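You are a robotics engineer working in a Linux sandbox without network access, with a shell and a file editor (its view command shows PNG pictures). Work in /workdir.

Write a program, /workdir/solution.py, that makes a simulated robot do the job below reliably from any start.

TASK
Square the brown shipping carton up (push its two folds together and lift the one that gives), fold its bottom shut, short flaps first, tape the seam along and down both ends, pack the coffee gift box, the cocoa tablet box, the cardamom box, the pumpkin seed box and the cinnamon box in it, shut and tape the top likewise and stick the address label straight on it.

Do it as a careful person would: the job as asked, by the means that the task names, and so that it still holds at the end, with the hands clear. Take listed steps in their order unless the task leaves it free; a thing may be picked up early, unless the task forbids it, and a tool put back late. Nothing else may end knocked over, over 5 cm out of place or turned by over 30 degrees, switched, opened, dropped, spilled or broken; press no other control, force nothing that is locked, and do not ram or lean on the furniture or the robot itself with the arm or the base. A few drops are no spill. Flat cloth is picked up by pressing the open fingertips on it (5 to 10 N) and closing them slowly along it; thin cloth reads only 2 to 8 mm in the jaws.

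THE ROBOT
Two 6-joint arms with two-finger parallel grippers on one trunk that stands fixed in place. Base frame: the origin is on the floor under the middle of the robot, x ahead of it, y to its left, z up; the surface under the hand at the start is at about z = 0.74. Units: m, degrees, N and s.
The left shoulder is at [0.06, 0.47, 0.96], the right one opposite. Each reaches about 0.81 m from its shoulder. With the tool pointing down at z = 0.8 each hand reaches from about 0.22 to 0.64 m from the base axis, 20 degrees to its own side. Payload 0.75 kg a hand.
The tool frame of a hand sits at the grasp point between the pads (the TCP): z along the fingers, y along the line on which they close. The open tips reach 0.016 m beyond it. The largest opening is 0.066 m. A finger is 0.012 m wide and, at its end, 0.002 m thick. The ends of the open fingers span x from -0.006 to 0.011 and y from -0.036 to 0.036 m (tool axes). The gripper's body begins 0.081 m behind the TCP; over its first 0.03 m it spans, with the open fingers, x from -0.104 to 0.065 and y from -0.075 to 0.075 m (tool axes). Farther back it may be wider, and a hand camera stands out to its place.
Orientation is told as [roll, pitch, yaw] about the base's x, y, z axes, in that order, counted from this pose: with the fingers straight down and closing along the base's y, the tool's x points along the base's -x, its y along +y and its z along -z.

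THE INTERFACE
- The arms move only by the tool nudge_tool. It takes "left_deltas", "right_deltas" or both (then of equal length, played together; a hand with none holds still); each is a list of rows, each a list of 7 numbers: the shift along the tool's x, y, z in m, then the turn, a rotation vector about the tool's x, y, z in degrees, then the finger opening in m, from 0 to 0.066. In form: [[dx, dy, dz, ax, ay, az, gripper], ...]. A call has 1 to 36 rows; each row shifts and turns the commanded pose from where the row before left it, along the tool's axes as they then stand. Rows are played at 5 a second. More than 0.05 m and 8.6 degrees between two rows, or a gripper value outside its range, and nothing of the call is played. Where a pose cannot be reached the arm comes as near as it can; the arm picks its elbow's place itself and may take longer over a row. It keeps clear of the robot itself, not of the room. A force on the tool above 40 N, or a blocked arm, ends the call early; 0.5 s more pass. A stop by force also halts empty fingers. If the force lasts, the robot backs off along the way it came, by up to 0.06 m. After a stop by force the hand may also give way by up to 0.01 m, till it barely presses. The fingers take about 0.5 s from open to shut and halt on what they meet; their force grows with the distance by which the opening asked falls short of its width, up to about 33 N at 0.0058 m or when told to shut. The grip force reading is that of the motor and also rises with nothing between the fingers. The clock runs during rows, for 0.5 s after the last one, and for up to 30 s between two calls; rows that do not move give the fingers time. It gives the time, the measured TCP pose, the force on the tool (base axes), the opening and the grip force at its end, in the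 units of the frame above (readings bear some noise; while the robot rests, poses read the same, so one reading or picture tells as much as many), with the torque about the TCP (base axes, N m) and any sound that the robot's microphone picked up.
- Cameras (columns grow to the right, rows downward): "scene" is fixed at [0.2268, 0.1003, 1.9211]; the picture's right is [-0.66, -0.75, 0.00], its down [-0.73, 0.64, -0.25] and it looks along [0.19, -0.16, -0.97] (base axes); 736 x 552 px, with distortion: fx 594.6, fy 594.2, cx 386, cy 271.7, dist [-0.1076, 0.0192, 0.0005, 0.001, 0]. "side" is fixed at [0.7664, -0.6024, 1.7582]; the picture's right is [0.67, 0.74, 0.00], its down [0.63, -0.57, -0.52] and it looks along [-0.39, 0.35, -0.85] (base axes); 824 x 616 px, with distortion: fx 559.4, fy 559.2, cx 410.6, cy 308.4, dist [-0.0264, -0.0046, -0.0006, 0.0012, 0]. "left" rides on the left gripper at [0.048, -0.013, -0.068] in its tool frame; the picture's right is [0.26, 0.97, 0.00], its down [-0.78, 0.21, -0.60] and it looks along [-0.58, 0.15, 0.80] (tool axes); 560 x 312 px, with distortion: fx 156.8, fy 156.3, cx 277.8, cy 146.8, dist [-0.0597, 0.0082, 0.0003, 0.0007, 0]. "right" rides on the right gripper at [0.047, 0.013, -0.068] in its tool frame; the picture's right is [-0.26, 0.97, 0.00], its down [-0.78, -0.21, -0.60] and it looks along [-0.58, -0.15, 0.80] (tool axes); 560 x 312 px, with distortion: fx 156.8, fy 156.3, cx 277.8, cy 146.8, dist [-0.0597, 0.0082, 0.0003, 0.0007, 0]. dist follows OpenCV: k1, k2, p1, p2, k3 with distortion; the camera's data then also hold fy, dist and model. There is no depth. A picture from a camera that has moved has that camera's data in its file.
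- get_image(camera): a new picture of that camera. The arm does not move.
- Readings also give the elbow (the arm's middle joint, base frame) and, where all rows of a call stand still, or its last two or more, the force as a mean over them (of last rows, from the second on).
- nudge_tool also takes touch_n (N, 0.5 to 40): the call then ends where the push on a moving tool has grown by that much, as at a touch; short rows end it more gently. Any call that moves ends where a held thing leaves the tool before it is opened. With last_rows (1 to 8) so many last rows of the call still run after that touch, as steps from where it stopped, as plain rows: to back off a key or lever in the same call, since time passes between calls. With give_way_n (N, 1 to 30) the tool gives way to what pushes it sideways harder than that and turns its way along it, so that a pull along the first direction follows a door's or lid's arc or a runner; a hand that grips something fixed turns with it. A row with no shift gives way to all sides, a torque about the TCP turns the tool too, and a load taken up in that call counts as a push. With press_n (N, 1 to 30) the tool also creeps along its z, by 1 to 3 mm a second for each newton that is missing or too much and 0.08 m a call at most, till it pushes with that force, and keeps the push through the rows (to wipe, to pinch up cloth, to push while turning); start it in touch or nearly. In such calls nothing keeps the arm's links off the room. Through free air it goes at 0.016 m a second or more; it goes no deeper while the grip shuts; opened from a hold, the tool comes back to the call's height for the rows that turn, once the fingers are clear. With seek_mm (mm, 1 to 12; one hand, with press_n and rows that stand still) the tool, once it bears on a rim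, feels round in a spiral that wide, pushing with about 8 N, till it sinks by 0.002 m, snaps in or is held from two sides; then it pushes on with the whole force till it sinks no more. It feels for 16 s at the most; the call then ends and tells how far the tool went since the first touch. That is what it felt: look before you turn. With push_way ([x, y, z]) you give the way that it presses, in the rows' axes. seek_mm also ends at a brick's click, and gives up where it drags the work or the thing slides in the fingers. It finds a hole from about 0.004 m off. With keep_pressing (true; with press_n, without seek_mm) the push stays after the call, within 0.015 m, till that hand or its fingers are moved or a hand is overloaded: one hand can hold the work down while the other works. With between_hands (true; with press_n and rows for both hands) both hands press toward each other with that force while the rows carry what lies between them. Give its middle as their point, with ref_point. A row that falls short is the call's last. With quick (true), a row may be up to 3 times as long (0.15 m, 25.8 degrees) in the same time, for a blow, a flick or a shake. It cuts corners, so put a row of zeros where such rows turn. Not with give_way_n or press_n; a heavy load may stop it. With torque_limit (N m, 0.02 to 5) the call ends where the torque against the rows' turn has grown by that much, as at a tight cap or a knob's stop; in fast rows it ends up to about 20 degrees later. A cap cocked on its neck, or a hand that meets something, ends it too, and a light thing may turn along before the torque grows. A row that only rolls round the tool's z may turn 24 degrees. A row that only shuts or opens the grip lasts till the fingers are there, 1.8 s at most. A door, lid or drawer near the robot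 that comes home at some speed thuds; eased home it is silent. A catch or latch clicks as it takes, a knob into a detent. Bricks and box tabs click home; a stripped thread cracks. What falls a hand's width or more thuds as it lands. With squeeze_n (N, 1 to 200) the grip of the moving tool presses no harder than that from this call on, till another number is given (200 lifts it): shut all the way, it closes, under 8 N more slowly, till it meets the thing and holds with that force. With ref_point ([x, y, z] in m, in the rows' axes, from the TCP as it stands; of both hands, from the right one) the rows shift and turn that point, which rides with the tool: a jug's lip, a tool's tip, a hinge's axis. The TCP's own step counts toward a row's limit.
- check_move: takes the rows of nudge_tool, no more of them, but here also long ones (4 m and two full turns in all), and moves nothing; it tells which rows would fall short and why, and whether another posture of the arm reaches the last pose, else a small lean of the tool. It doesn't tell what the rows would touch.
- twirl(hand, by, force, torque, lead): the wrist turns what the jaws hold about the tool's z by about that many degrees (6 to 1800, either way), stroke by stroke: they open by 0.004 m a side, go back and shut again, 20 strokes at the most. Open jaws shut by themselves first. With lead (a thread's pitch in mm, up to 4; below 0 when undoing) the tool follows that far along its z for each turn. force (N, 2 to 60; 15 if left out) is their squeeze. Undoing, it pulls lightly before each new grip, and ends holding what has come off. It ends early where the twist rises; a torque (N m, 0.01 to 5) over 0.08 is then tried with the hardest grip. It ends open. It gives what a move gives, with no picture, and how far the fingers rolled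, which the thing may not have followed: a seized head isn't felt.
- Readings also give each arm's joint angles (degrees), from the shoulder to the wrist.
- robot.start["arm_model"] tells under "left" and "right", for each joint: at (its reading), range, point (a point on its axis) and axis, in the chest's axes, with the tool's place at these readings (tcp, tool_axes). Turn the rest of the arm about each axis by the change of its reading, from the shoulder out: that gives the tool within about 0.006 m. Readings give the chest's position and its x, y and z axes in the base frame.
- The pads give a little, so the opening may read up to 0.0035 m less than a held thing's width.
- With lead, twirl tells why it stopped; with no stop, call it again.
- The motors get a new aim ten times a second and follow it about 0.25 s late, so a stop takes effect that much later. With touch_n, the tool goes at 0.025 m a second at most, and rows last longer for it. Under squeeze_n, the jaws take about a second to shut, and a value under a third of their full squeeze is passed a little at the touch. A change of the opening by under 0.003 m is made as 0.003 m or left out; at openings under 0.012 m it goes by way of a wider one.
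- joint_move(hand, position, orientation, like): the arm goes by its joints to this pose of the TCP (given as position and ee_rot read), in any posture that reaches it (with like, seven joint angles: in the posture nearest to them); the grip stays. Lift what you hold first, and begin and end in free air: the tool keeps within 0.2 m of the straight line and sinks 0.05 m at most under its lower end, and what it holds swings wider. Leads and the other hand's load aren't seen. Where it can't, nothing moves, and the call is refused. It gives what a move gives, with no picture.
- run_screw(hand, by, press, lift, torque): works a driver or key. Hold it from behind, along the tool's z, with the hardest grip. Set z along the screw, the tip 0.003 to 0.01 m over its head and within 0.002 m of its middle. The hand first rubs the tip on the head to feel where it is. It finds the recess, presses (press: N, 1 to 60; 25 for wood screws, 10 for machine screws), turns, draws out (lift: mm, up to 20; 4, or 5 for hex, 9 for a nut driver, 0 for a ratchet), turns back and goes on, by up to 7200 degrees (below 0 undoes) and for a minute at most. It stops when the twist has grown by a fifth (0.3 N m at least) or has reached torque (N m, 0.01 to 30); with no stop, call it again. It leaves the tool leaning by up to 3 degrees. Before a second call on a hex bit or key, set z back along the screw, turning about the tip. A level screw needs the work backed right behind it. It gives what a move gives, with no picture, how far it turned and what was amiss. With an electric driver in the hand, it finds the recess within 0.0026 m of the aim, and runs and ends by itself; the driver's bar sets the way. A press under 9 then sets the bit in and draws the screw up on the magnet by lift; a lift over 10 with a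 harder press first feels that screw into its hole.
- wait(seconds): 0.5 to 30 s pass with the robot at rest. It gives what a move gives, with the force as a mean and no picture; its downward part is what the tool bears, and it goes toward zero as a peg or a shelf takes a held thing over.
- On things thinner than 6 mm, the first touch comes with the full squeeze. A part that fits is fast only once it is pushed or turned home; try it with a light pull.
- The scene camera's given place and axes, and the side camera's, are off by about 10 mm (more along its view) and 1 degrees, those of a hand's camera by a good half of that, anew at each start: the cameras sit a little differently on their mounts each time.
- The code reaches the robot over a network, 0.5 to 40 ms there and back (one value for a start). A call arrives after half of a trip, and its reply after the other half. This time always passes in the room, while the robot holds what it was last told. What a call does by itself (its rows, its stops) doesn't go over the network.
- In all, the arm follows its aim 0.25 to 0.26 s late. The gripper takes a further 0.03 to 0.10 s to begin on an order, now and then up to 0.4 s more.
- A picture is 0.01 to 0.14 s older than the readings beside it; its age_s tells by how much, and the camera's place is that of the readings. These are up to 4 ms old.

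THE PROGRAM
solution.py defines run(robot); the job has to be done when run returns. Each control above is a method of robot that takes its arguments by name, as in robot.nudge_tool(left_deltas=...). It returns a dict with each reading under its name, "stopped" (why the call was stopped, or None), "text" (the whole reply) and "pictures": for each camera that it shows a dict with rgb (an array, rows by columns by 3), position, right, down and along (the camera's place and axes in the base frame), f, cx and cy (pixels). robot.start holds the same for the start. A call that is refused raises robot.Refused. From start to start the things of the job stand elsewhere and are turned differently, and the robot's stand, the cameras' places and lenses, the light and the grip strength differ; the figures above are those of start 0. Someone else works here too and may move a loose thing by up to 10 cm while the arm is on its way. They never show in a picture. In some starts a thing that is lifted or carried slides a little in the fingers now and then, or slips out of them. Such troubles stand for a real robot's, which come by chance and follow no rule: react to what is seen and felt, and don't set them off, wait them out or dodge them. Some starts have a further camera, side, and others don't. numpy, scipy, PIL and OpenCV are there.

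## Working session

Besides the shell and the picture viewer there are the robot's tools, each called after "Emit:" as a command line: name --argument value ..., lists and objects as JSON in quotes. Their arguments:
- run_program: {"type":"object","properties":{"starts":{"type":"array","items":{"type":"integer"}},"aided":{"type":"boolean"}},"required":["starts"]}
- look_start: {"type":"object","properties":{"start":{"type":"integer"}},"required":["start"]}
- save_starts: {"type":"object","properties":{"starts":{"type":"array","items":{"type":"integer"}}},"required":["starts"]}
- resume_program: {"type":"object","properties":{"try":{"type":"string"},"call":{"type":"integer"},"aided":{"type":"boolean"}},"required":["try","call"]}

Start 0 reads:
time_s: 0.0
left_position: [0.3341, 0.1173, 0.9978]
left_ee_rot: [0.6, 0.4, -0.1]
left_contact_force: [-0.3, -1.0, -0.5]
left_ft_torque: [-0.04, -0.01, 0.01]
left_finger_gap: 0.0661
left_grip_force: 0.0
left_joint angles: [52.2, 18.3, 0.0, 77.2, 0.0, 85.3, 52.1]
left_elbow: [0.1521, 0.3509, 1.2261]
right_position: [0.3713, -0.1926, 1.0247]
right_ee_rot: [-0.5, 0.5, 0.2]
right_contact_force: [0.4, -0.2, -0.2]
right_ft_torque: [0.06, -0.03, 0.01]
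right_finger_gap: 0.0661
right_grip_force: 0.0
right_joint angles: [41.7, 11.9, 0.0, 81.4, 0.0, 87.5, 41.5]
right_elbow: [0.1499, -0.3899, 1.2411]
chest position: [-0.0, -0.0, 0.9599]
chest axes: [[1.0, 0.0, 0.0], [0.0, 1.0, 0.0], [0.0, 0.0, 1.0]]
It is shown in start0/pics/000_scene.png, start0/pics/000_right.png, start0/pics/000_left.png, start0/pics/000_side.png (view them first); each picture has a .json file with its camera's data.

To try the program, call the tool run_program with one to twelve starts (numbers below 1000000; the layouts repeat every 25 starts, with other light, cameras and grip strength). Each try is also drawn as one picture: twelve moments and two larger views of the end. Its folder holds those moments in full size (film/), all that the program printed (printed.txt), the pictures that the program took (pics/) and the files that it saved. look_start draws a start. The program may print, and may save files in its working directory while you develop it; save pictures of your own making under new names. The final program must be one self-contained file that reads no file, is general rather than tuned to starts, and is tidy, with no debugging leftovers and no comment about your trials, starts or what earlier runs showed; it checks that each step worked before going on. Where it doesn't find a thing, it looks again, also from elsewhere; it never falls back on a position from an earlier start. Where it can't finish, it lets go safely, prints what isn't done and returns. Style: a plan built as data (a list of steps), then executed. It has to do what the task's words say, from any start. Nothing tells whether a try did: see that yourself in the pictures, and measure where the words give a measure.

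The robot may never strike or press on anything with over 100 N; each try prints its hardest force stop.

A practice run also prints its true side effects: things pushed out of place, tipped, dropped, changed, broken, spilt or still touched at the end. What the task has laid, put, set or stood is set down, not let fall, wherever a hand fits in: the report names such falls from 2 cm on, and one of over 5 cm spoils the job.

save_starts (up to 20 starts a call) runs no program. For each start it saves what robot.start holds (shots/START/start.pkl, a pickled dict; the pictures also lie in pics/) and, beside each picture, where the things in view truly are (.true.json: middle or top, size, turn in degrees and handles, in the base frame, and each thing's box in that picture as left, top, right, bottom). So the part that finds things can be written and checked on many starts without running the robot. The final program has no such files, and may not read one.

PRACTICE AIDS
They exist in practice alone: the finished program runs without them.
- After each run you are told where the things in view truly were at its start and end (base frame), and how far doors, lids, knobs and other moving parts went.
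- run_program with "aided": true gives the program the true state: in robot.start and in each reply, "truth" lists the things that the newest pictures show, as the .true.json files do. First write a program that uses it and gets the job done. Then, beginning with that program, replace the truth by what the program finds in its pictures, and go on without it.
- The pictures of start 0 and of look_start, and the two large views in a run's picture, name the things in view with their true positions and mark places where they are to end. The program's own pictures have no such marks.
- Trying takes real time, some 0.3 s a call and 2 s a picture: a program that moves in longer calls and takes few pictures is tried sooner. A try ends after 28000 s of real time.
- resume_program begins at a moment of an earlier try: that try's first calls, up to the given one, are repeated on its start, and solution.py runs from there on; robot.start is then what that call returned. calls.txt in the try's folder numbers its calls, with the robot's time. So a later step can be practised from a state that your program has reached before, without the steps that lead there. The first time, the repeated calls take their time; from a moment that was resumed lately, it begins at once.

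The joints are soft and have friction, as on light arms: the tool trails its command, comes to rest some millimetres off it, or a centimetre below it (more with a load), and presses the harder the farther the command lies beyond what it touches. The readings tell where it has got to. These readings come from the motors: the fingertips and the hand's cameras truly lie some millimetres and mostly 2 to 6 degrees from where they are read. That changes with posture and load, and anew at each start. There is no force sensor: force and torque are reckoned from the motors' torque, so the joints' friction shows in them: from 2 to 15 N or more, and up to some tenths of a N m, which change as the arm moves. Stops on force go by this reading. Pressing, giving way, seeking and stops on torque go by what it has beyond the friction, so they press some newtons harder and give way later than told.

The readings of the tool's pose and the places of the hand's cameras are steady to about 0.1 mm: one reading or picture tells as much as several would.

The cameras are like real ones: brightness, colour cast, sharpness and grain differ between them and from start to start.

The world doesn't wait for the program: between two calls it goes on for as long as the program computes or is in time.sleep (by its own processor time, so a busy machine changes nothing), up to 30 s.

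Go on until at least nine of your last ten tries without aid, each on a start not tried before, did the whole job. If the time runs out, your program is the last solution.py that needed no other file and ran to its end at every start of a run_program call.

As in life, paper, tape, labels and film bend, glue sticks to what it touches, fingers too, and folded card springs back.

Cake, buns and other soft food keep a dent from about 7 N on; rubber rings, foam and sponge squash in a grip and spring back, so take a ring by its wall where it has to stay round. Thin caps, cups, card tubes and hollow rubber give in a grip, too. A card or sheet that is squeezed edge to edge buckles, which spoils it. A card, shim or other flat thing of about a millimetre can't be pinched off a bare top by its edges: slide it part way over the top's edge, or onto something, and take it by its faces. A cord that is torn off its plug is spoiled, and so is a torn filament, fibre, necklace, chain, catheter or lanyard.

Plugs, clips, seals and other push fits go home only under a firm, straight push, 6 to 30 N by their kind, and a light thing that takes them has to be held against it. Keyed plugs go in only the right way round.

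```bash
cd /workdir; ls -laR . | head -100; nproc; free -g; python3 -V; pip list 2>/dev/null
```

```text
.:
total 16
drwxr-xr-x  4 agent agent 4096 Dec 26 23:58 .
drwxr-xr-x 22 root  root  4096 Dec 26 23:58 ..
drwxr-xr-x  2 agent agent 4096 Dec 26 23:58 pics
drwxr-xr-x  3 agent agent 4096 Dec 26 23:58 start0

./pics:
total 8
drwxr-xr-x 2 agent agent 4096 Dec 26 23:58 .
drwxr-xr-x 4 agent agent 4096 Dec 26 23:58 ..

./start0:
total 12
drwxr-xr-x 3 agent agent 4096 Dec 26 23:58 .
drwxr-xr-x 4 agent agent 4096 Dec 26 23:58 ..
drwxr-xr-x 2 agent agent 4096 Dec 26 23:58 pics

./start0/pics:
total 1768
drwxr-xr-x 2 agent agent   4096 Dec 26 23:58 .
drwxr-xr-x 3 agent agent   4096 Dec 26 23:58 ..
-rw-r--r-- 1 agent agent    275 Jan  1  1970 000_left.json
-rw-r--r-- 1 agent agent 258960 Jan  1  1970 000_left.png
-rw-r--r-- 1 agent agent    277 Jan  1  1970 000_right.json
-rw-r--r-- 1 agent agent 293664 Jan  1  1970 000_right.png
-rw-r--r-- 1 agent agent    275 Jan  1  1970 000_scene.json
-rw-r--r-- 1 agent agent 532202 Jan  1  1970 000_scene.png
-rw-r--r-- 1 agent agent    277 Jan  1  1970 000_side.json
-rw-r--r-- 1 agent agent 694509 Jan  1  1970 000_side.png
2
               total        used        free      shared  buff/cache   available
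Mem:               3           0           3           0           0           3
Swap:              0           0           0
Python 3.13.15
```

View /workdir/start0/pics/000_scene.png

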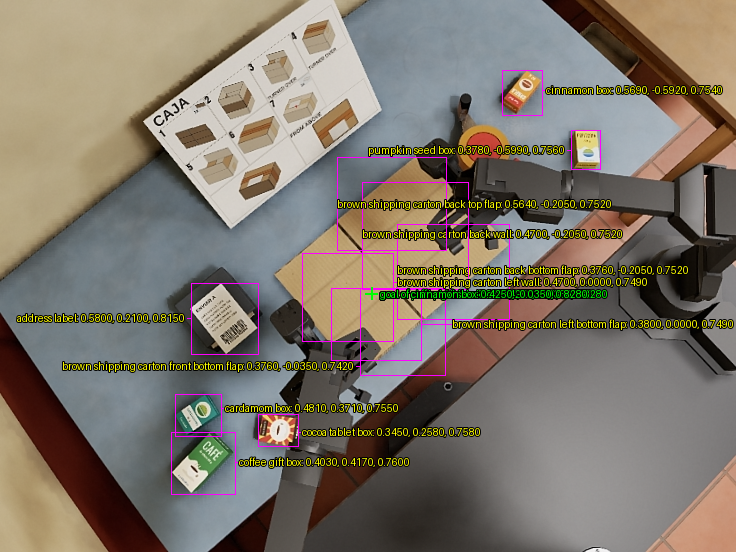

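View /workdir/start0/pics/000_side.png

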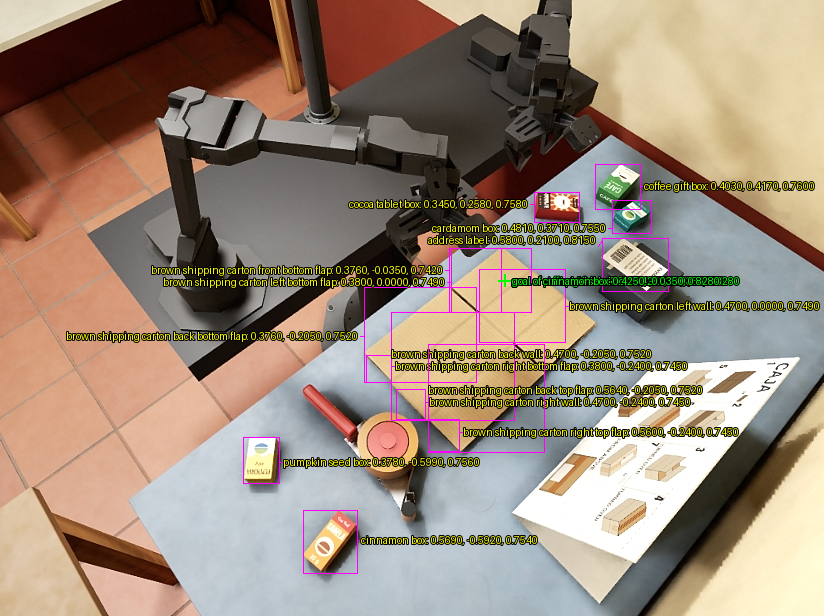

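View /workdir/start0/pics/000_left.png

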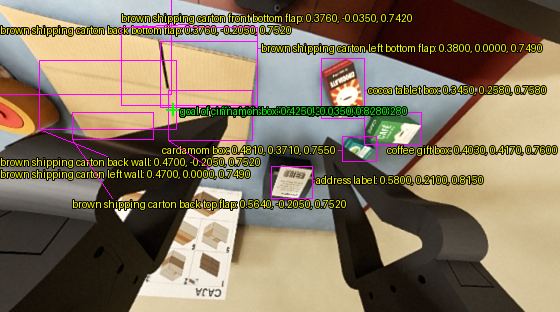

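View /workdir/start0/pics/000_right.png

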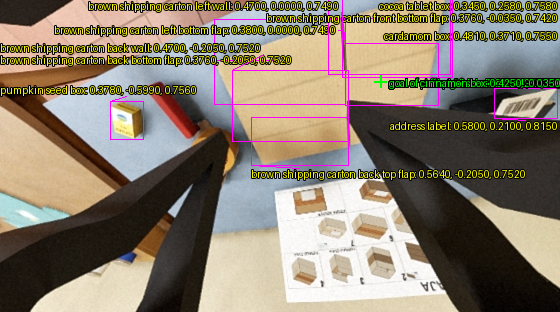

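Emit:
save_starts --starts '[0,1,2,3,4,5,6,7,8,9,10,11,12,13,14,15,16,17,18,19]'

```text
shots/0: start.pkl, pics/000_scene.true.json, pics/000_right.true.json, pics/000_left.true.json, pics/000_side.true.json
shots/1: start.pkl, pics/000_scene.true.json, pics/000_right.true.json, pics/000_left.true.json, pics/000_side.true.json
shots/2: start.pkl, pics/000_scene.true.json, pics/000_right.true.json, pics/000_left.true.json, pics/000_side.true.json
shots/3: start.pkl, pics/000_scene.true.json, pics/000_right.true.json, pics/000_left.true.json, pics/000_side.true.json
shots/4: start.pkl, pics/000_scene.true.json, pics/000_right.true.json, pics/000_left.true.json, pics/000_side.true.json
shots/5: start.pkl, pics/000_scene.true.json, pics/000_right.true.json, pics/000_left.true.json, pics/000_side.true.json
shots/6: start.pkl, pics/000_scene.true.json, pics/000_right.true.json, pics/000_left.true.json, pics/000_side.true.json
shots/7: start.pkl, pics/000_scene.true.json, pics/000_right.true.json, pics/000_left.true.json, pics/000_side.true.json
shots/8: start.pkl, pics/000_scene.true.json, pics/000_right.true.json, pics/000_left.true.json, pics/000_side.true.json
shots/9: start.pkl, pics/000_scene.true.json, pics/000_right.true.json, pics/000_left.true.json, pics/000_side.true.json
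shots/10: start.pkl, pics/000_scene.true.json, pics/000_right.true.json, pics/000_left.true.json, pics/000_side.true.json
shots/11: start.pkl, pics/000_scene.true.json, pics/000_right.true.json, pics/000_left.true.json, pics/000_side.true.json
shots/12: start.pkl, pics/000_scene.true.json, pics/000_right.true.json, pics/000_left.true.json, pics/000_side.true.json
shots/13: start.pkl, pics/000_scene.true.json, pics/000_right.true.json, pics/000_left.true.json, pics/000_side.true.json
shots/14: start.pkl, pics/000_scene.true.json, pics/000_right.true.json, pics/000_left.true.json, pics/000_side.true.json
shots/15: start.pkl, pics/000_scene.true.json, pics/000_right.true.json, pics/000_left.true.json, pics/000_side.true.json
shots/16: start.pkl, pics/000_scene.true.json, pics/000_right.true.json, pics/000_left.true.json, pics/000_side.true.json
shots/17: start.pkl, pics/000_scene.true.json, pics/000_right.true.json, pics/000_left.true.json, pics/000_side.true.json
shots/18: start.pkl, pics/000_scene.true.json, pics/000_right.true.json, pics/000_left.true.json, pics/000_side.true.json
shots/19: start.pkl, pics/000_scene.true.json, pics/000_right.true.json, pics/000_left.true.json, pics/000_side.true.json
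```

```bash
cd /workdir; ls; ls shots/0 shots/0/pics; cat shots/0/pics/*scene.true.json; python3 -c "
import numpy, scipy, cv2, PIL; print(numpy.__version__, scipy.__version__, cv2.__version__, PIL.__version__)"; python3 -c "import mujoco"; python3 -c "import matplotlib"; which gcc g++ cc
```

```text
pics
shots
start0
shots/0:
pics
start.pkl

shots/0/pics:
000_left.json
000_left.png
000_left.true.json
000_right.json
000_right.png
000_right.true.json
000_scene.json
000_scene.png
000_scene.true.json
000_side.json
000_side.png
000_side.true.json
{"time_s": 0.0, "things": [{"name": "coffee gift box", "centre": [0.403, 0.417, 0.76], "size": [0.054, 0.1, 0.04], "yaw": -174.0, "tilt": 0, "foot_top_z": [0.74, 0.78], "box": [171, 432, 235, 494]}, {"name": "brown shipping carton inside", "top": [0.425, -0.035, 0.828], "size": [0.228, 0.158], "yaw": -90.0}, {"name": "cocoa tablet box", "centre": [0.345, 0.258, 0.758], "size": [0.052, 0.095, 0.036], "yaw": -48.0, "tilt": 0, "foot_top_z": [0.74, 0.776], "box": [258, 414, 298, 446]}, {"name": "cardamom box", "centre": [0.481, 0.371, 0.755], "size": [0.046, 0.07, 0.03], "yaw": 174.0, "tilt": 0, "foot_top_z": [0.74, 0.77], "box": [175, 394, 221, 436]}, {"name": "pumpkin seed box", "centre": [0.378, -0.599, 0.756], "size": [0.048, 0.075, 0.032], "yaw": -132.0, "tilt": 0, "foot_top_z": [0.74, 0.772], "box": [571, 130, 600, 169]}, {"name": "cinnamon box", "centre": [0.569, -0.592, 0.754], "size": [0.04, 0.09, 0.028], "yaw": 11.0, "tilt": 0, "foot_top_z": [0.74, 0.768], "box": [502, 70, 542, 115]}, {"name": "address label", "centre": [0.58, 0.21, 0.815], "size": [0.076, 0.114, 0.0], "yaw": -90.0, "tilt": 0, "foot_top_z": [0.814, 0.816], "box": [191, 283, 258, 354]}, {"name": "brown shipping carton back bottom flap", "centre": [0.376, -0.205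, 0.752], "handles": [[0.341, -0.244, 0.752]], "moves": "turns", "axis": [0.0, -1.0, 0.0], "pivot": [0.419, -0.205, 0.752], "now": 0.0, "shut_open": [90.0, 0.0], "box": [397, 224, 509, 319]}, {"name": "brown shipping carton left bottom flap", "centre": [0.38, 0.0, 0.749], "handles": [[0.345, -0.027, 0.75]], "moves": "turns", "axis": [0.0, -1.0, 0.03], "pivot": [0.423, 0.0, 0.749], "now": 0.0, "shut_open": [90.0, 0.0], "box": [331, 288, 421, 360]}, {"name": "brown shipping carton right bottom flap", "centre": [0.38, -0.24, 0.745], "handles": [[0.345, -0.213, 0.744]], "moves": "turns", "axis": [0.0, 1.0, -0.03], "pivot": [0.423, -0.24, 0.745], "now": -0.0, "shut_open": [90.0, 0.0]}, {"name": "brown shipping carton back wall", "centre": [0.47, -0.205, 0.752], "moves": "turns", "axis": [-1.0, 0.0, 0.0], "pivot": [0.47, -0.325, 0.75], "now": 178.0, "shut_open": [90.0, 0.0], "box": [362, 182, 468, 289]}, {"name": "brown shipping carton right wall", "centre": [0.47, -0.24, 0.745], "moves": "turns", "axis": [-1.0, 0.0, 0.0], "pivot": [0.47, -0.155, 0.743], "now": 2.0, "shut_open": [90.0, 0.0]}, {"name": "brown shipping carton front bottom flap", "centre": [0.376, -0.035, 0.742], "handles": [[0.341, 0.004, 0.742]], "moves": "turns", "axis": [0.0, 1.0, 0.0], "pivot": [0.419, -0.035, 0.742], "now": 0.0, "shut_open": [90.0, 0.0], "box": [360, 288, 445, 375]}, {"name": "brown shipping carton left wall", "centre": [0.47, 0.0, 0.749], "moves": "turns", "axis": [-1.0, 0.0, 0.0], "pivot": [0.47, -0.085, 0.75], "now": 2.0, "shut_open": [90.0, 0.0], "box": [302, 253, 393, 341]}, {"name": "brown shipping carton back top flap", "centre": [0.564, -0.205, 0.752], "handles": [[0.599, -0.205, 0.752]], "moves": "turns", "axis": [0.0, 1.0, 0.0], "pivot": [0.521, -0.205, 0.752], "now": 0.0, "shut_open":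 [90.0, 0.0], "box": [337, 157, 446, 250]}, {"name": "brown shipping carton right top flap", "centre": [0.56, -0.24, 0.745], "handles": [[0.595, -0.24, 0.745]], "moves": "turns", "axis": [0.0, -1.0, 0.03], "pivot": [0.517, -0.24, 0.745], "now": -0.0, "shut_open": [90.0, 0.0]}]}2.3.5 1.16.1 4.12.0 12.3.0Traceback (most recent call last):
  File "<string>", line 1, in <module>
    import matplotlib
ModuleNotFoundError: No module named 'matplotlib'
which: no gcc in (/usr/local/sbin:/usr/local/bin:/usr/sbin:/usr/bin:/sbin:/bin)
which: no g++ in (/usr/local/sbin:/usr/local/bin:/usr/sbin:/usr/bin:/sbin:/bin)
which: no cc in (/usr/local/sbin:/usr/local/bin:/usr/sbin:/usr/bin:/sbin:/bin)
```

Emit:
save_starts --starts '[20,21,22,23,24,25,26,27,28,29,30,31,32,33,34,35,36,37,38,39]'

```text
shots/20: start.pkl, pics/000_scene.true.json, pics/000_right.true.json, pics/000_left.true.json, pics/000_side.true.json
shots/21: start.pkl, pics/000_scene.true.json, pics/000_right.true.json, pics/000_left.true.json, pics/000_side.true.json
shots/22: start.pkl, pics/000_scene.true.json, pics/000_right.true.json, pics/000_left.true.json, pics/000_side.true.json
shots/23: start.pkl, pics/000_scene.true.json, pics/000_right.true.json, pics/000_left.true.json, pics/000_side.true.json
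shots/24: start.pkl, pics/000_scene.true.json, pics/000_right.true.json, pics/000_left.true.json, pics/000_side.true.json
shots/25: start.pkl, pics/000_scene.true.json, pics/000_right.true.json, pics/000_left.true.json, pics/000_side.true.json
shots/26: start.pkl, pics/000_scene.true.json, pics/000_right.true.json, pics/000_left.true.json, pics/000_side.true.json
shots/27: start.pkl, pics/000_scene.true.json, pics/000_right.true.json, pics/000_left.true.json, pics/000_side.true.json
shots/28: start.pkl, pics/000_scene.true.json, pics/000_right.true.json, pics/000_left.true.json, pics/000_side.true.json
shots/29: start.pkl, pics/000_scene.true.json, pics/000_right.true.json, pics/000_left.true.json, pics/000_side.true.json
shots/30: start.pkl, pics/000_scene.true.json, pics/000_right.true.json, pics/000_left.true.json, pics/000_side.true.json
shots/31: start.pkl, pics/000_scene.true.json, pics/000_right.true.json, pics/000_left.true.json, pics/000_side.true.json
shots/32: start.pkl, pics/000_scene.true.json, pics/000_right.true.json, pics/000_left.true.json, pics/000_side.true.json
shots/33: start.pkl, pics/000_scene.true.json, pics/000_right.true.json, pics/000_left.true.json, pics/000_side.true.json
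shots/34: start.pkl, pics/000_scene.true.json, pics/000_right.true.json, pics/000_left.true.json, pics/000_side.true.json
shots/35: start.pkl, pics/000_scene.true.json, pics/000_right.true.json, pics/000_left.true.json, pics/000_side.true.json
shots/36: start.pkl, pics/000_scene.true.json, pics/000_right.true.json, pics/000_left.true.json, pics/000_side.true.json
shots/37: start.pkl, pics/000_scene.true.json, pics/000_right.true.json, pics/000_left.true.json, pics/000_side.true.json
shots/38: start.pkl, pics/000_scene.true.json, pics/000_right.true.json, pics/000_left.true.json, pics/000_side.true.json
shots/39: start.pkl, pics/000_scene.true.json, pics/000_right.true.json, pics/000_left.true.json, pics/000_side.true.json
```

```bash
cd /workdir; python3 -c "
import mujoco; print(mujoco.__version__)
import importlib.metadata as m
print([(d.metadata['Name'],d.version) for d in m.distributions()])
"; python3 -c "
import pickle,numpy as np
s=pickle.load(open('shots/0/start.pkl','rb'))
for k,v in s.items():
    if k=='pictures':
        for c,p in v.items():
            print(c,{kk:(vv.shape if hasattr(vv,'shape') else vv) for kk,vv in p.items()})
    else: print(k,repr(v))
"
```

```text
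3.10.0
[('opencv-python-headless', '4.12.0.88'), ('PyOpenGL', '3.1.10'), ('scipy', '1.16.1'), ('pillow', '12.3.0'), ('fsspec', '2024.12.0'), ('numpy', '2.3.5'), ('absl-py', '2.2.2'), ('glfw', '2.10.0'), ('mujoco', '3.10.0'), ('etils', '1.12.0'), ('typing_extensions', '4.15.0'), ('importlib_resources', '6.4.4'), ('zipp', '3.21.0')]
stopped None
text 'time_s: 0.0\nleft_position: [0.3341, 0.1173, 0.9978]\nleft_ee_rot: [0.6, 0.4, -0.1]\nleft_contact_force: [-0.3, -1.0, -0.5]\nleft_ft_torque: [-0.04, -0.01, 0.01]\nleft_finger_gap: 0.0661\nleft_grip_force: 0.0\nleft_joint angles: [52.2, 18.3, 0.0, 77.2, 0.0, 85.3, 52.1]\nleft_elbow: [0.1521, 0.3509, 1.2261]\nright_position: [0.3713, -0.1926, 1.0247]\nright_ee_rot: [-0.5, 0.5, 0.2]\nright_contact_force: [0.4, -0.2, -0.2]\nright_ft_torque: [0.06, -0.03, 0.01]\nright_finger_gap: 0.0661\nright_grip_force: 0.0\nright_joint angles: [41.7, 11.9, 0.0, 81.4, 0.0, 87.5, 41.5]\nright_elbow: [0.1499, -0.3899, 1.2411]\nchest position: [-0.0, -0.0, 0.9599]\nchest axes: [[1.0, 0.0, 0.0], [0.0, 1.0, 0.0], [0.0, 0.0, 1.0]]'
time_s 0.0
left_position [0.3341, 0.1173, 0.9978]
left_ee_rot [0.6, 0.4, -0.1]
left_contact_force [-0.3, -1.0, -0.5]
left_ft_torque [-0.04, -0.01, 0.01]
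left_finger_gap 0.0661
left_grip_force 0.0
left_joint angles [52.2, 18.3, 0.0, 77.2, 0.0, 85.3, 52.1]
left_elbow [0.1521, 0.3509, 1.2261]
right_position [0.3713, -0.1926, 1.0247]
right_ee_rot [-0.5, 0.5, 0.2]
right_contact_force [0.4, -0.2, -0.2]
right_ft_torque [0.06, -0.03, 0.01]
right_finger_gap 0.0661
right_grip_force 0.0
right_joint angles [41.7, 11.9, 0.0, 81.4, 0.0, 87.5, 41.5]
right_elbow [0.1499, -0.3899, 1.2411]
chest position [-0.0, -0.0, 0.9599]
chest axes [[1.0, 0.0, 0.0], [0.0, 1.0, 0.0], [0.0, 0.0, 1.0]]
scene {'position': (3,), 'right': (3,), 'down': (3,), 'along': (3,), 'f': 594.6, 'cx': 386.0, 'cy': 271.7, 'fy': 594.2, 'dist': (5,), 'model': 'radial', 'age_s': 0.07, 'rgb': (552, 736, 3)}
right {'position': (3,), 'right': (3,), 'down': (3,), 'along': (3,), 'f': 156.8, 'cx': 277.8, 'cy': 146.8, 'fy': 156.3, 'dist': (5,), 'model': 'radial', 'age_s': 0.046, 'rgb': (312, 560, 3)}
left {'position': (3,), 'right': (3,), 'down': (3,), 'along': (3,), 'f': 156.8, 'cx': 277.8, 'cy': 146.8, 'fy': 156.3, 'dist': (5,), 'model': 'radial', 'age_s': 0.028, 'rgb': (312, 560, 3)}
side {'position': (3,), 'right': (3,), 'down': (3,), 'along': (3,), 'f': 559.4, 'cx': 410.6, 'cy': 308.4, 'fy': 559.2, 'dist': (5,), 'model': 'radial', 'age_s': 0.043, 'rgb': (616, 824, 3)}
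arm_model {'left': {'at': [52.16, 18.27, 0.0, 77.22, -0.02, 85.27, 52.06], 'range': [[-175.0, 175.0], [-104.0, 70.0], [0.0, 0.0], [2.0, 178.0], [-175.0, 175.0], [-105.0, 126.0], [-175.0, 175.0]], 'point': [[0.06, 0.47, -0.048], [0.06, 0.47, 0.0], [0.06, 0.47, 0.0], [0.1524, 0.3511, 0.2662], [0.2745, 0.1938, 0.2471], [0.3356, 0.1152, 0.2375], [0.3348, 0.1163, 0.1328]], 'axis': [[0.0, 0.0, -1.0], [0.7897, 0.6134, 0.0], [0.0, 0.0, 0.0], [0.7897, 0.6134, 0.0], [-0.6106, 0.7861, 0.0956], [0.7898, 0.6134, 0.0004], [0.0078, -0.0106, 0.9999]], 'slides': [False, False, False, False, False, False, False], 'tcp': [0.3341, 0.1174, 0.0378], 'tool_axes': [[-1.0, 0.001, 0.007], [0.0011, 0.9999, 0.0106], [-0.007, 0.0106, -0.9999]]}, 'right': {'at': [41.71, 11.85, 0.0, 81.39, 0.01, 87.51, 41.5], 'range': [[-175.0, 175.0], [-104.0, 70.0], [0.0, 0.0], [2.0, 178.0], [-175.0, 175.0], [-105.0, 126.0], [-175.0, 175.0]], 'point': [[0.06, -0.47, -0.0481], [0.06, -0.47, 0.0], [0.06, -0.47, 0.0], [0.1495, -0.3902, 0.2814], [0.2986, -0.2574, 0.2701], [0.3731, -0.1909, 0.2644], [0.3721, -0.1918, 0.1597]], 'axis': [[0.0, 0.0, 1.0], [-0.6653, 0.7465, 0.0], [0.0, 0.0, 0.0], [-0.6653, 0.7465, 0.0], [0.7453, 0.6643, -0.0565], [-0.6653, 0.7465, 0.0001], [-0.0099, -0.0086, -0.9999]], 'slides': [False, False, False, False, False, False, False], 'tcp': [0.3712, -0.1927, 0.0647], 'tool_axes': [[-1.0, -0.0027, 0.0091], [-0.0028, 1.0, -0.0086], [-0.0091, -0.0086, -0.9999]]}}
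```

```bash
cd /workdir; mkdir -p tools tmp; cat > tools/mont.py <<'EOF'
import sys, cv2, numpy as np
def mont(ims, cols, scale=1.0):
    ims=[cv2.resize(i,None,fx=scale,fy=scale,interpolation=cv2.INTER_AREA if scale<1 else cv2.INTER_CUBIC) for i in ims]
    h=max(i.shape[0] for i in ims); w=max(i.shape[1] for i in ims)
    rows=(len(ims)+cols-1)//cols
    o=np.zeros((rows*h,cols*w,3),np.uint8)
    for k,i in enumerate(ims):
        o[k//cols*h:k//cols*h+i.shape[0],k%cols*w:k%cols*w+i.shape[1]]=i
    return o
if __name__=='__main__':
    out=sys.argv[1]; cols=int(sys.argv[2]); sc=float(sys.argv[3])
    cv2.imwrite(out,mont([cv2.imread(f) for f in sys.argv[4:]],cols,sc))
EOF
python3 - <<'EOF'
import cv2,numpy as np,pickle
s=pickle.load(open('shots/0/start.pkl','rb'))
a=s['pictures']['scene']['rgb'][:,:,::-1]
b=s['pictures']['side']['rgb'][:,:,::-1]
c=cv2.resize(a[0:240,130:400],None,fx=3.5,fy=3.5,interpolation=cv2.INTER_CUBIC)
cv2.imwrite('tmp/a.png',c)
c=cv2.resize(b[230:560,280:620],None,fx=3,fy=3,interpolation=cv2.INTER_CUBIC)
cv2.imwrite('tmp/b.png',c)
EOF
python3 tools/mont.py tmp/m.png 3 0.66 shots/{1,2,3,4,5,6,7,8,9}/pics/000_scene.png
```

```text
(no output)
```

View /workdir/tmp/a.png

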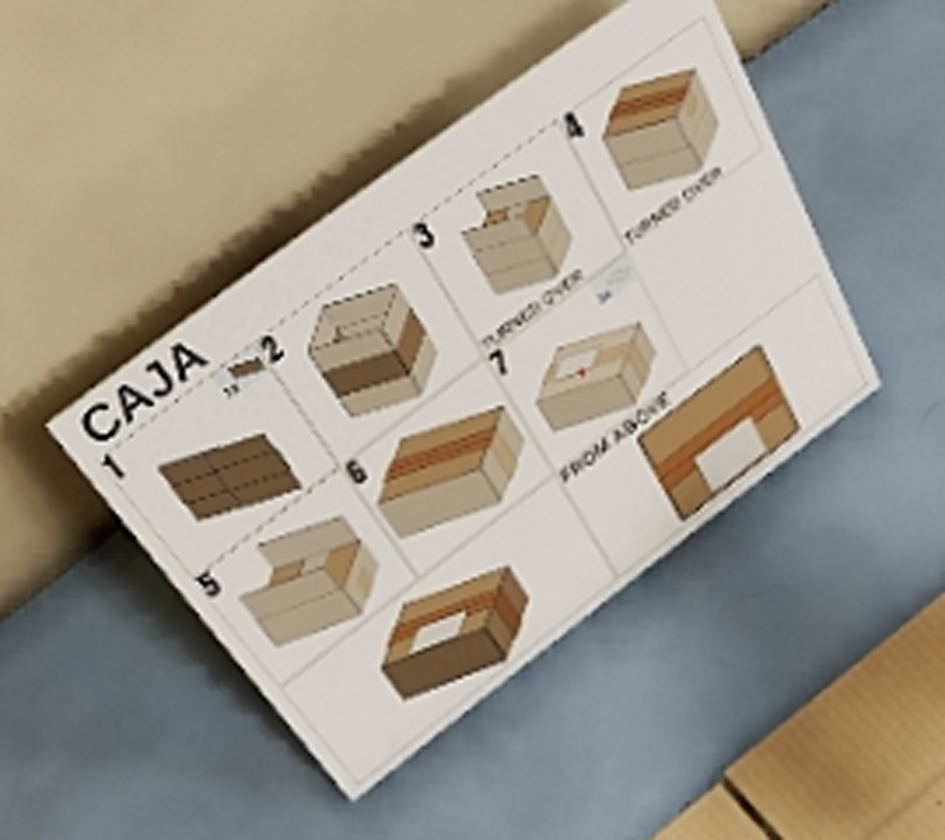

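View /workdir/tmp/b.png

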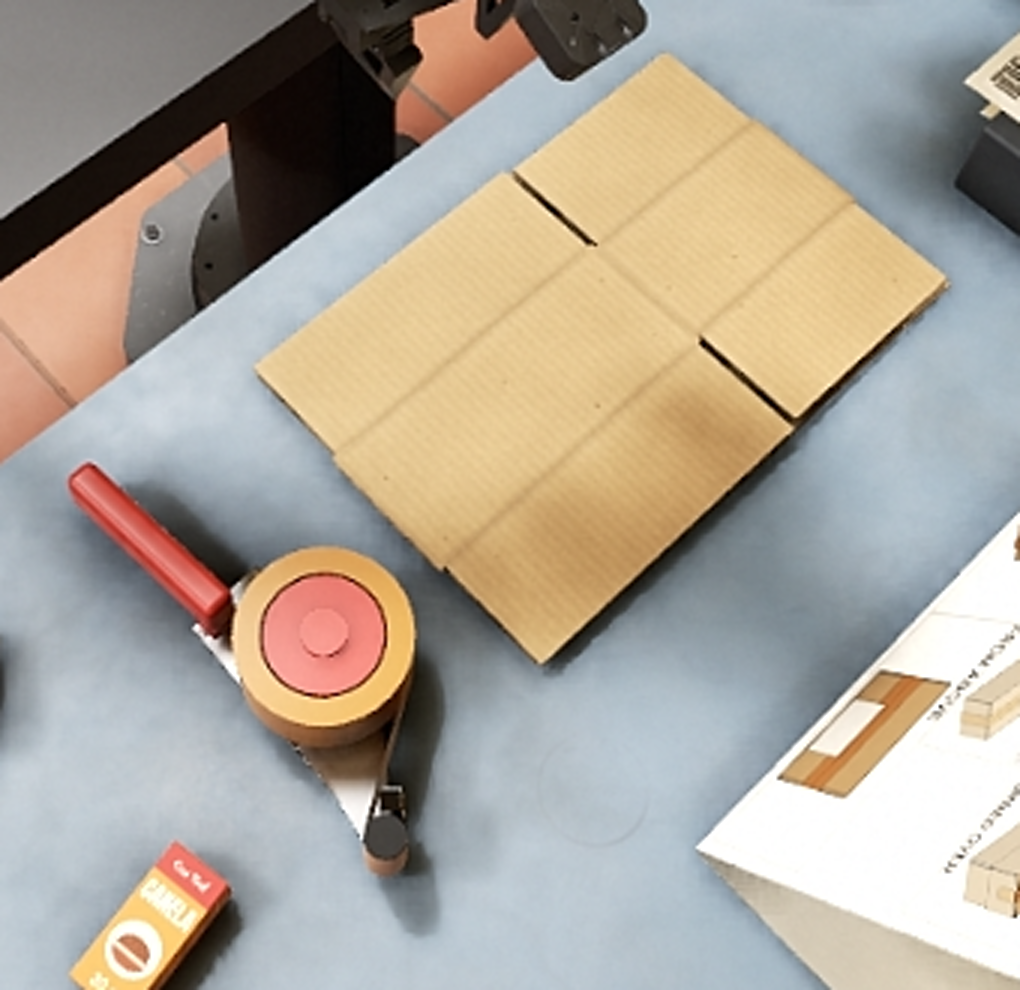

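View /workdir/tmp/m.png

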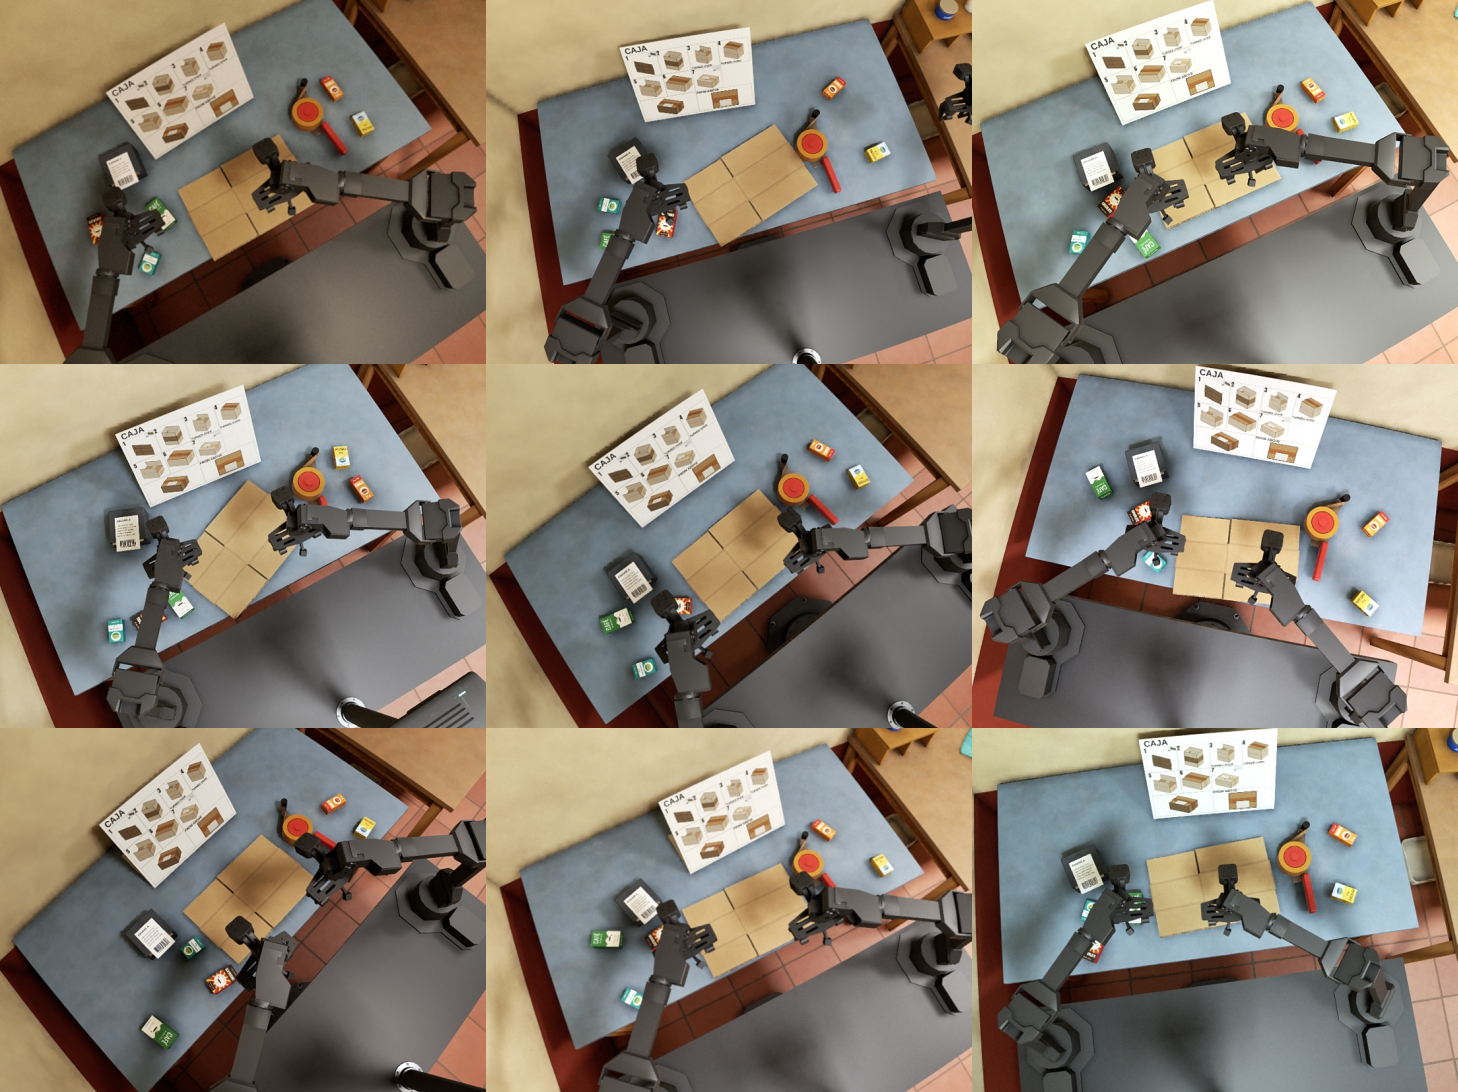

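```bash
cd /workdir; python3 - <<'EOF'
import json,pickle,numpy as np,glob
names=set()
for s in range(40):
    T={}
    for f in glob.glob(f'shots/{s}/pics/*.true.json'):
        for t in json.load(open(f))['things']: T[t['name']]=t
    names|=set(T)
    st=pickle.load(open(f'shots/{s}/start.pkl','rb'))
    def g(n):
        t=T.get(n)
        if not t: return '-'
        c=t.get('centre',t.get('top'))
        return '%.2f,%.2f,%d'%(c[0],c[1],t['yaw'])
    print(s,'in',g('brown shipping carton inside'),T['brown shipping carton inside']['size'] if 'brown shipping carton inside' in T else '', 'lab',g('address label'),'|',' '.join(g(n+' box') for n in ['coffee gift','cocoa tablet','cardamom','pumpkin seed','cinnamon']),'L',np.round(st['left_position'],2),'R',np.round(st['right_position'],2), len(st['pictures']), st['pictures']['scene']['rgb'].shape[:2],st['pictures']['left']['rgb'].shape[:2]) if s<28 else None
print(names)
EOF
```

```text
0 in 0.42,-0.04,-90 [0.228, 0.158] lab 0.58,0.21,-90 | 0.40,0.42,-174 0.34,0.26,-48 0.48,0.37,174 0.38,-0.60,-132 0.57,-0.59,11 L [0.33 0.12 1.  ] R [ 0.37 -0.19  1.02] 4 (552, 736) (312, 560)
1 in 0.40,0.02,-90 [0.228, 0.158] lab 0.70,0.26,-93 | 0.53,0.22,-79 0.59,0.43,82 0.40,0.32,40 0.46,-0.55,85 0.63,-0.53,-90 L [0.42 0.24 1.  ] R [ 0.33 -0.13  1.06] 4 (552, 736) (312, 560)
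2 in 0.32,0.07,-73 [0.228, 0.158] lab 0.55,0.38,-71 | 0.32,0.50,-21 0.33,0.32,65 0.45,0.51,154 0.38,-0.47,9 0.66,-0.41,-152 L [0.33 0.26 1.05] R [ 0.38 -0.64  0.99] 4 (552, 736) (312, 560)
3 in 0.42,0.01,-90 [0.228, 0.158] lab 0.58,0.26,-90 | 0.33,0.21,105 0.48,0.25,-159 0.40,0.40,61 0.42,-0.58,176 0.59,-0.54,99 L [0.33 0.12 0.98] R [ 0.33 -0.12  0.99] 4 (552, 736) (312, 560)
4 in 0.33,0.10,-66 [0.228, 0.158] lab 0.60,0.35,-110 | 0.34,0.30,-80 0.33,0.41,-176 0.34,0.52,69 0.53,-0.42,-112 0.40,-0.42,-87 L [0.37 0.25 0.99] R [ 0.28 -0.06  1.05] 4 (552, 736) (312, 560)
5 in 0.45,0.15,-87 [0.228, 0.158] lab 0.63,0.41,-90 | 0.57,0.54,-14 0.49,0.35,142 0.39,0.56,162 0.46,-0.44,77 0.62,-0.41,111 L [0.36 0.31 1.04] R [ 0.35 -0.05  0.98] 4 (552, 736) (312, 560)
6 in 0.35,0.03,-85 [0.228, 0.158] lab 0.64,0.30,-62 | 0.57,0.47,129 0.50,0.29,-141 0.35,0.22,150 0.34,-0.50,-31 0.62,-0.50,-128 L [0.39 0.16 0.98] R [ 0.33 -0.12  1.01] 4 (552, 736) (312, 560)
7 in 0.47,-0.04,-90 [0.228, 0.158] lab 0.63,0.21,-90 | 0.41,0.40,98 0.39,0.15,-13 0.53,0.15,-8 0.39,-0.60,-172 0.54,-0.61,-14 L [0.28 0.07 1.06] R [ 0.3  -0.18  1.08] 4 (552, 736) (312, 560)
8 in 0.42,0.06,-90 [0.228, 0.158] lab 0.65,0.28,-72 | 0.61,0.45,-27 0.54,0.28,-173 0.38,0.44,128 0.42,-0.57,-89 0.65,-0.45,-68 L [0.37 0.2  1.03] R [ 0.27 -0.1   1.07] 4 (552, 736) (312, 560)
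9 in 0.45,0.03,-86 [0.228, 0.158] lab 0.58,0.35,-72 | 0.46,0.22,-97 0.35,0.36,-121 0.47,0.36,-113 0.42,-0.48,152 0.62,-0.51,-39 L [0.38 0.18 1.02] R [ 0.34 -0.08  1.01] 4 (552, 736) (312, 560)
10 in 0.42,0.01,-90 [0.228, 0.158] lab 0.58,0.26,-90 | 0.36,0.18,-94 0.34,0.33,-121 0.46,0.37,-172 0.33,-0.56,-43 0.54,-0.59,99 L [0.27 0.11 1.07] R [ 0.32 -0.15  1.06] 4 (552, 736) (312, 560)
11 in 0.30,0.18,-88 [0.228, 0.158] lab 0.62,0.39,-88 | 0.41,0.56,61 0.39,0.37,-125 0.30,0.50,-51 0.35,-0.32,26 0.49,-0.36,-65 L [0.36 0.36 1.07] R [ 0.41 -0.57  0.94] 4 (552, 736) (312, 560)
12 in 0.42,0.17,-90 [0.228, 0.158] lab 0.58,0.41,-90 | 0.36,0.34,16 0.37,0.61,53 0.41,0.49,-128 0.32,-0.39,-79 0.59,-0.38,-156 L [0.37 0.36 1.08] R [ 0.35 -0.01  0.99] 4 (552, 736) (312, 560)
13 in 0.39,-0.01,-109 [0.228, 0.158] lab 0.50,0.22,-98 | 0.34,0.27,8 0.63,0.34,-89 0.31,0.39,-66 0.42,-0.53,-98 0.36,-0.65,-11 L [0.34 0.11 0.98] R [ 0.33 -0.12  0.99] 4 (552, 736) (312, 560)
14 in 0.42,0.07,-90 [0.228, 0.158] lab 0.58,0.31,-90 | 0.35,0.31,-66 0.34,0.41,107 0.48,0.48,-56 0.36,-0.54,101 0.56,-0.53,-74 L [0.36 0.27 1.03] R [ 0.34 -0.11  1.02] 4 (552, 736) (312, 560)
15 in 0.42,0.12,-90 [0.228, 0.158] lab 0.58,0.36,-90 | 0.36,0.30,-90 0.42,0.38,91 0.31,0.54,78 0.35,-0.44,-13 0.48,-0.50,84 L [0.35 0.23 0.97] R [ 0.29 -0.02  1.02] 4 (552, 736) (312, 560)
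16 in 0.33,-0.01,-74 [0.228, 0.158] lab 0.62,0.28,-125 | 0.38,0.21,-5 0.33,0.39,-107 0.50,0.31,-7 0.54,-0.60,-63 0.38,-0.52,-90 L [0.33 0.12 1.03] R [ 0.32 -0.14  1.  ] 4 (552, 736) (312, 560)
17 in 0.45,0.04,-94 [0.228, 0.158] lab 0.63,0.30,-119 | 0.45,0.22,104 0.38,0.37,171 0.47,0.45,178 0.33,-0.46,93 0.45,-0.44,-101 L [0.35 0.22 1.06] R [ 0.28 -0.06  0.95] 4 (552, 736) (312, 560)
18 in 0.42,0.07,-90 [0.228, 0.158] lab 0.58,0.31,-90 | 0.37,0.43,115 0.34,0.29,29 0.50,0.48,-13 0.34,-0.49,-132 0.52,-0.55,-114 L [0.45 0.28 0.99] R [ 0.35 -0.06  1.02] 4 (552, 736) (312, 560)
19 in 0.43,0.09,-85 [0.228, 0.158] lab 0.66,0.28,-91 | 0.53,0.46,-98 0.45,0.33,78 0.36,0.48,-12 0.35,-0.44,-52 0.46,-0.55,-140 L [0.49 0.35 0.98] R [ 0.35 -0.05  1.04] 4 (552, 736) (312, 560)
20 in 0.42,0.12,-90 [0.228, 0.158] lab 0.58,0.36,-90 | 0.38,0.30,-93 0.36,0.39,-90 0.56,0.49,156 0.39,-0.46,-98 0.56,-0.45,89 L [0.36 0.22 1.07] R [ 0.35 -0.08  1.  ] 4 (552, 736) (312, 560)
21 in 0.42,0.17,-90 [0.228, 0.158] lab 0.58,0.41,-90 | 0.37,0.62,128 0.54,0.53,120 0.44,0.32,-99 0.38,-0.41,-163 0.60,-0.35,107 L [0.38 0.39 1.08] R [0.29 0.   1.05] 4 (552, 736) (312, 560)
22 in 0.44,0.14,-93 [0.228, 0.158] lab 0.57,0.37,-81 | 0.41,0.30,-90 0.41,0.40,133 0.42,0.51,-29 0.52,-0.48,-141 0.60,-0.39,-100 L [0.36 0.35 1.03] R [ 0.35 -0.07  0.97] 4 (552, 736) (312, 560)
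23 in 0.42,0.01,-90 [0.228, 0.158] lab 0.58,0.26,-90 | 0.45,0.21,108 0.48,0.32,45 0.38,0.42,-172 0.34,-0.57,60 0.55,-0.56,-162 L [0.32 0.15 1.02] R [ 0.33 -0.13  0.99] 4 (552, 736) (312, 560)
24 in 0.42,0.17,-90 [0.228, 0.158] lab 0.58,0.41,-90 | 0.36,0.52,86 0.35,0.42,104 0.47,0.38,26 0.45,-0.38,-139 0.55,-0.37,-143 L [0.33 0.33 1.02] R [ 0.35 -0.04  1.01] 4 (552, 736) (312, 560)
25 in 0.42,-0.04,-90 [0.228, 0.158] lab 0.58,0.21,-90 | 0.40,0.42,-174 0.34,0.26,-48 0.48,0.37,174 0.38,-0.60,-132 0.57,-0.59,11 L [0.38 0.19 0.99] R [ 0.38 -0.18  0.97] 4 (552, 736) (312, 560)
26 in 0.40,0.02,-90 [0.228, 0.158] lab 0.70,0.26,-93 | 0.53,0.22,-79 0.59,0.43,82 0.40,0.32,40 0.46,-0.55,85 0.63,-0.53,-90 L [0.32 0.15 1.02] R [ 0.27 -0.12  1.07] 4 (552, 736) (312, 560)
27 in 0.32,0.07,-73 [0.228, 0.158] lab 0.55,0.38,-71 | 0.32,0.50,-21 0.33,0.32,65 0.45,0.51,154 0.38,-0.47,9 0.66,-0.41,-152 L [0.4  0.32 1.02] R [ 0.29 -0.05  1.06] 4 (552, 736) (312, 560)
{'brown shipping carton left top flap', 'pumpkin seed box', 'brown shipping carton back wall', 'coffee gift box', 'brown shipping carton', 'brown shipping carton left bottom flap', 'brown shipping carton right top flap', 'red tape gun', 'cocoa tablet box', 'brown shipping carton front top flap', 'cinnamon box', 'address label', 'brown shipping carton back bottom flap', 'label feeder', 'brown shipping carton back top flap', 'brown shipping carton inside', 'brown shipping carton right wall', 'brown shipping carton left wall', 'cardamom box', 'brown shipping carton front bottom flap', 'brown shipping carton right bottom flap'}
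```

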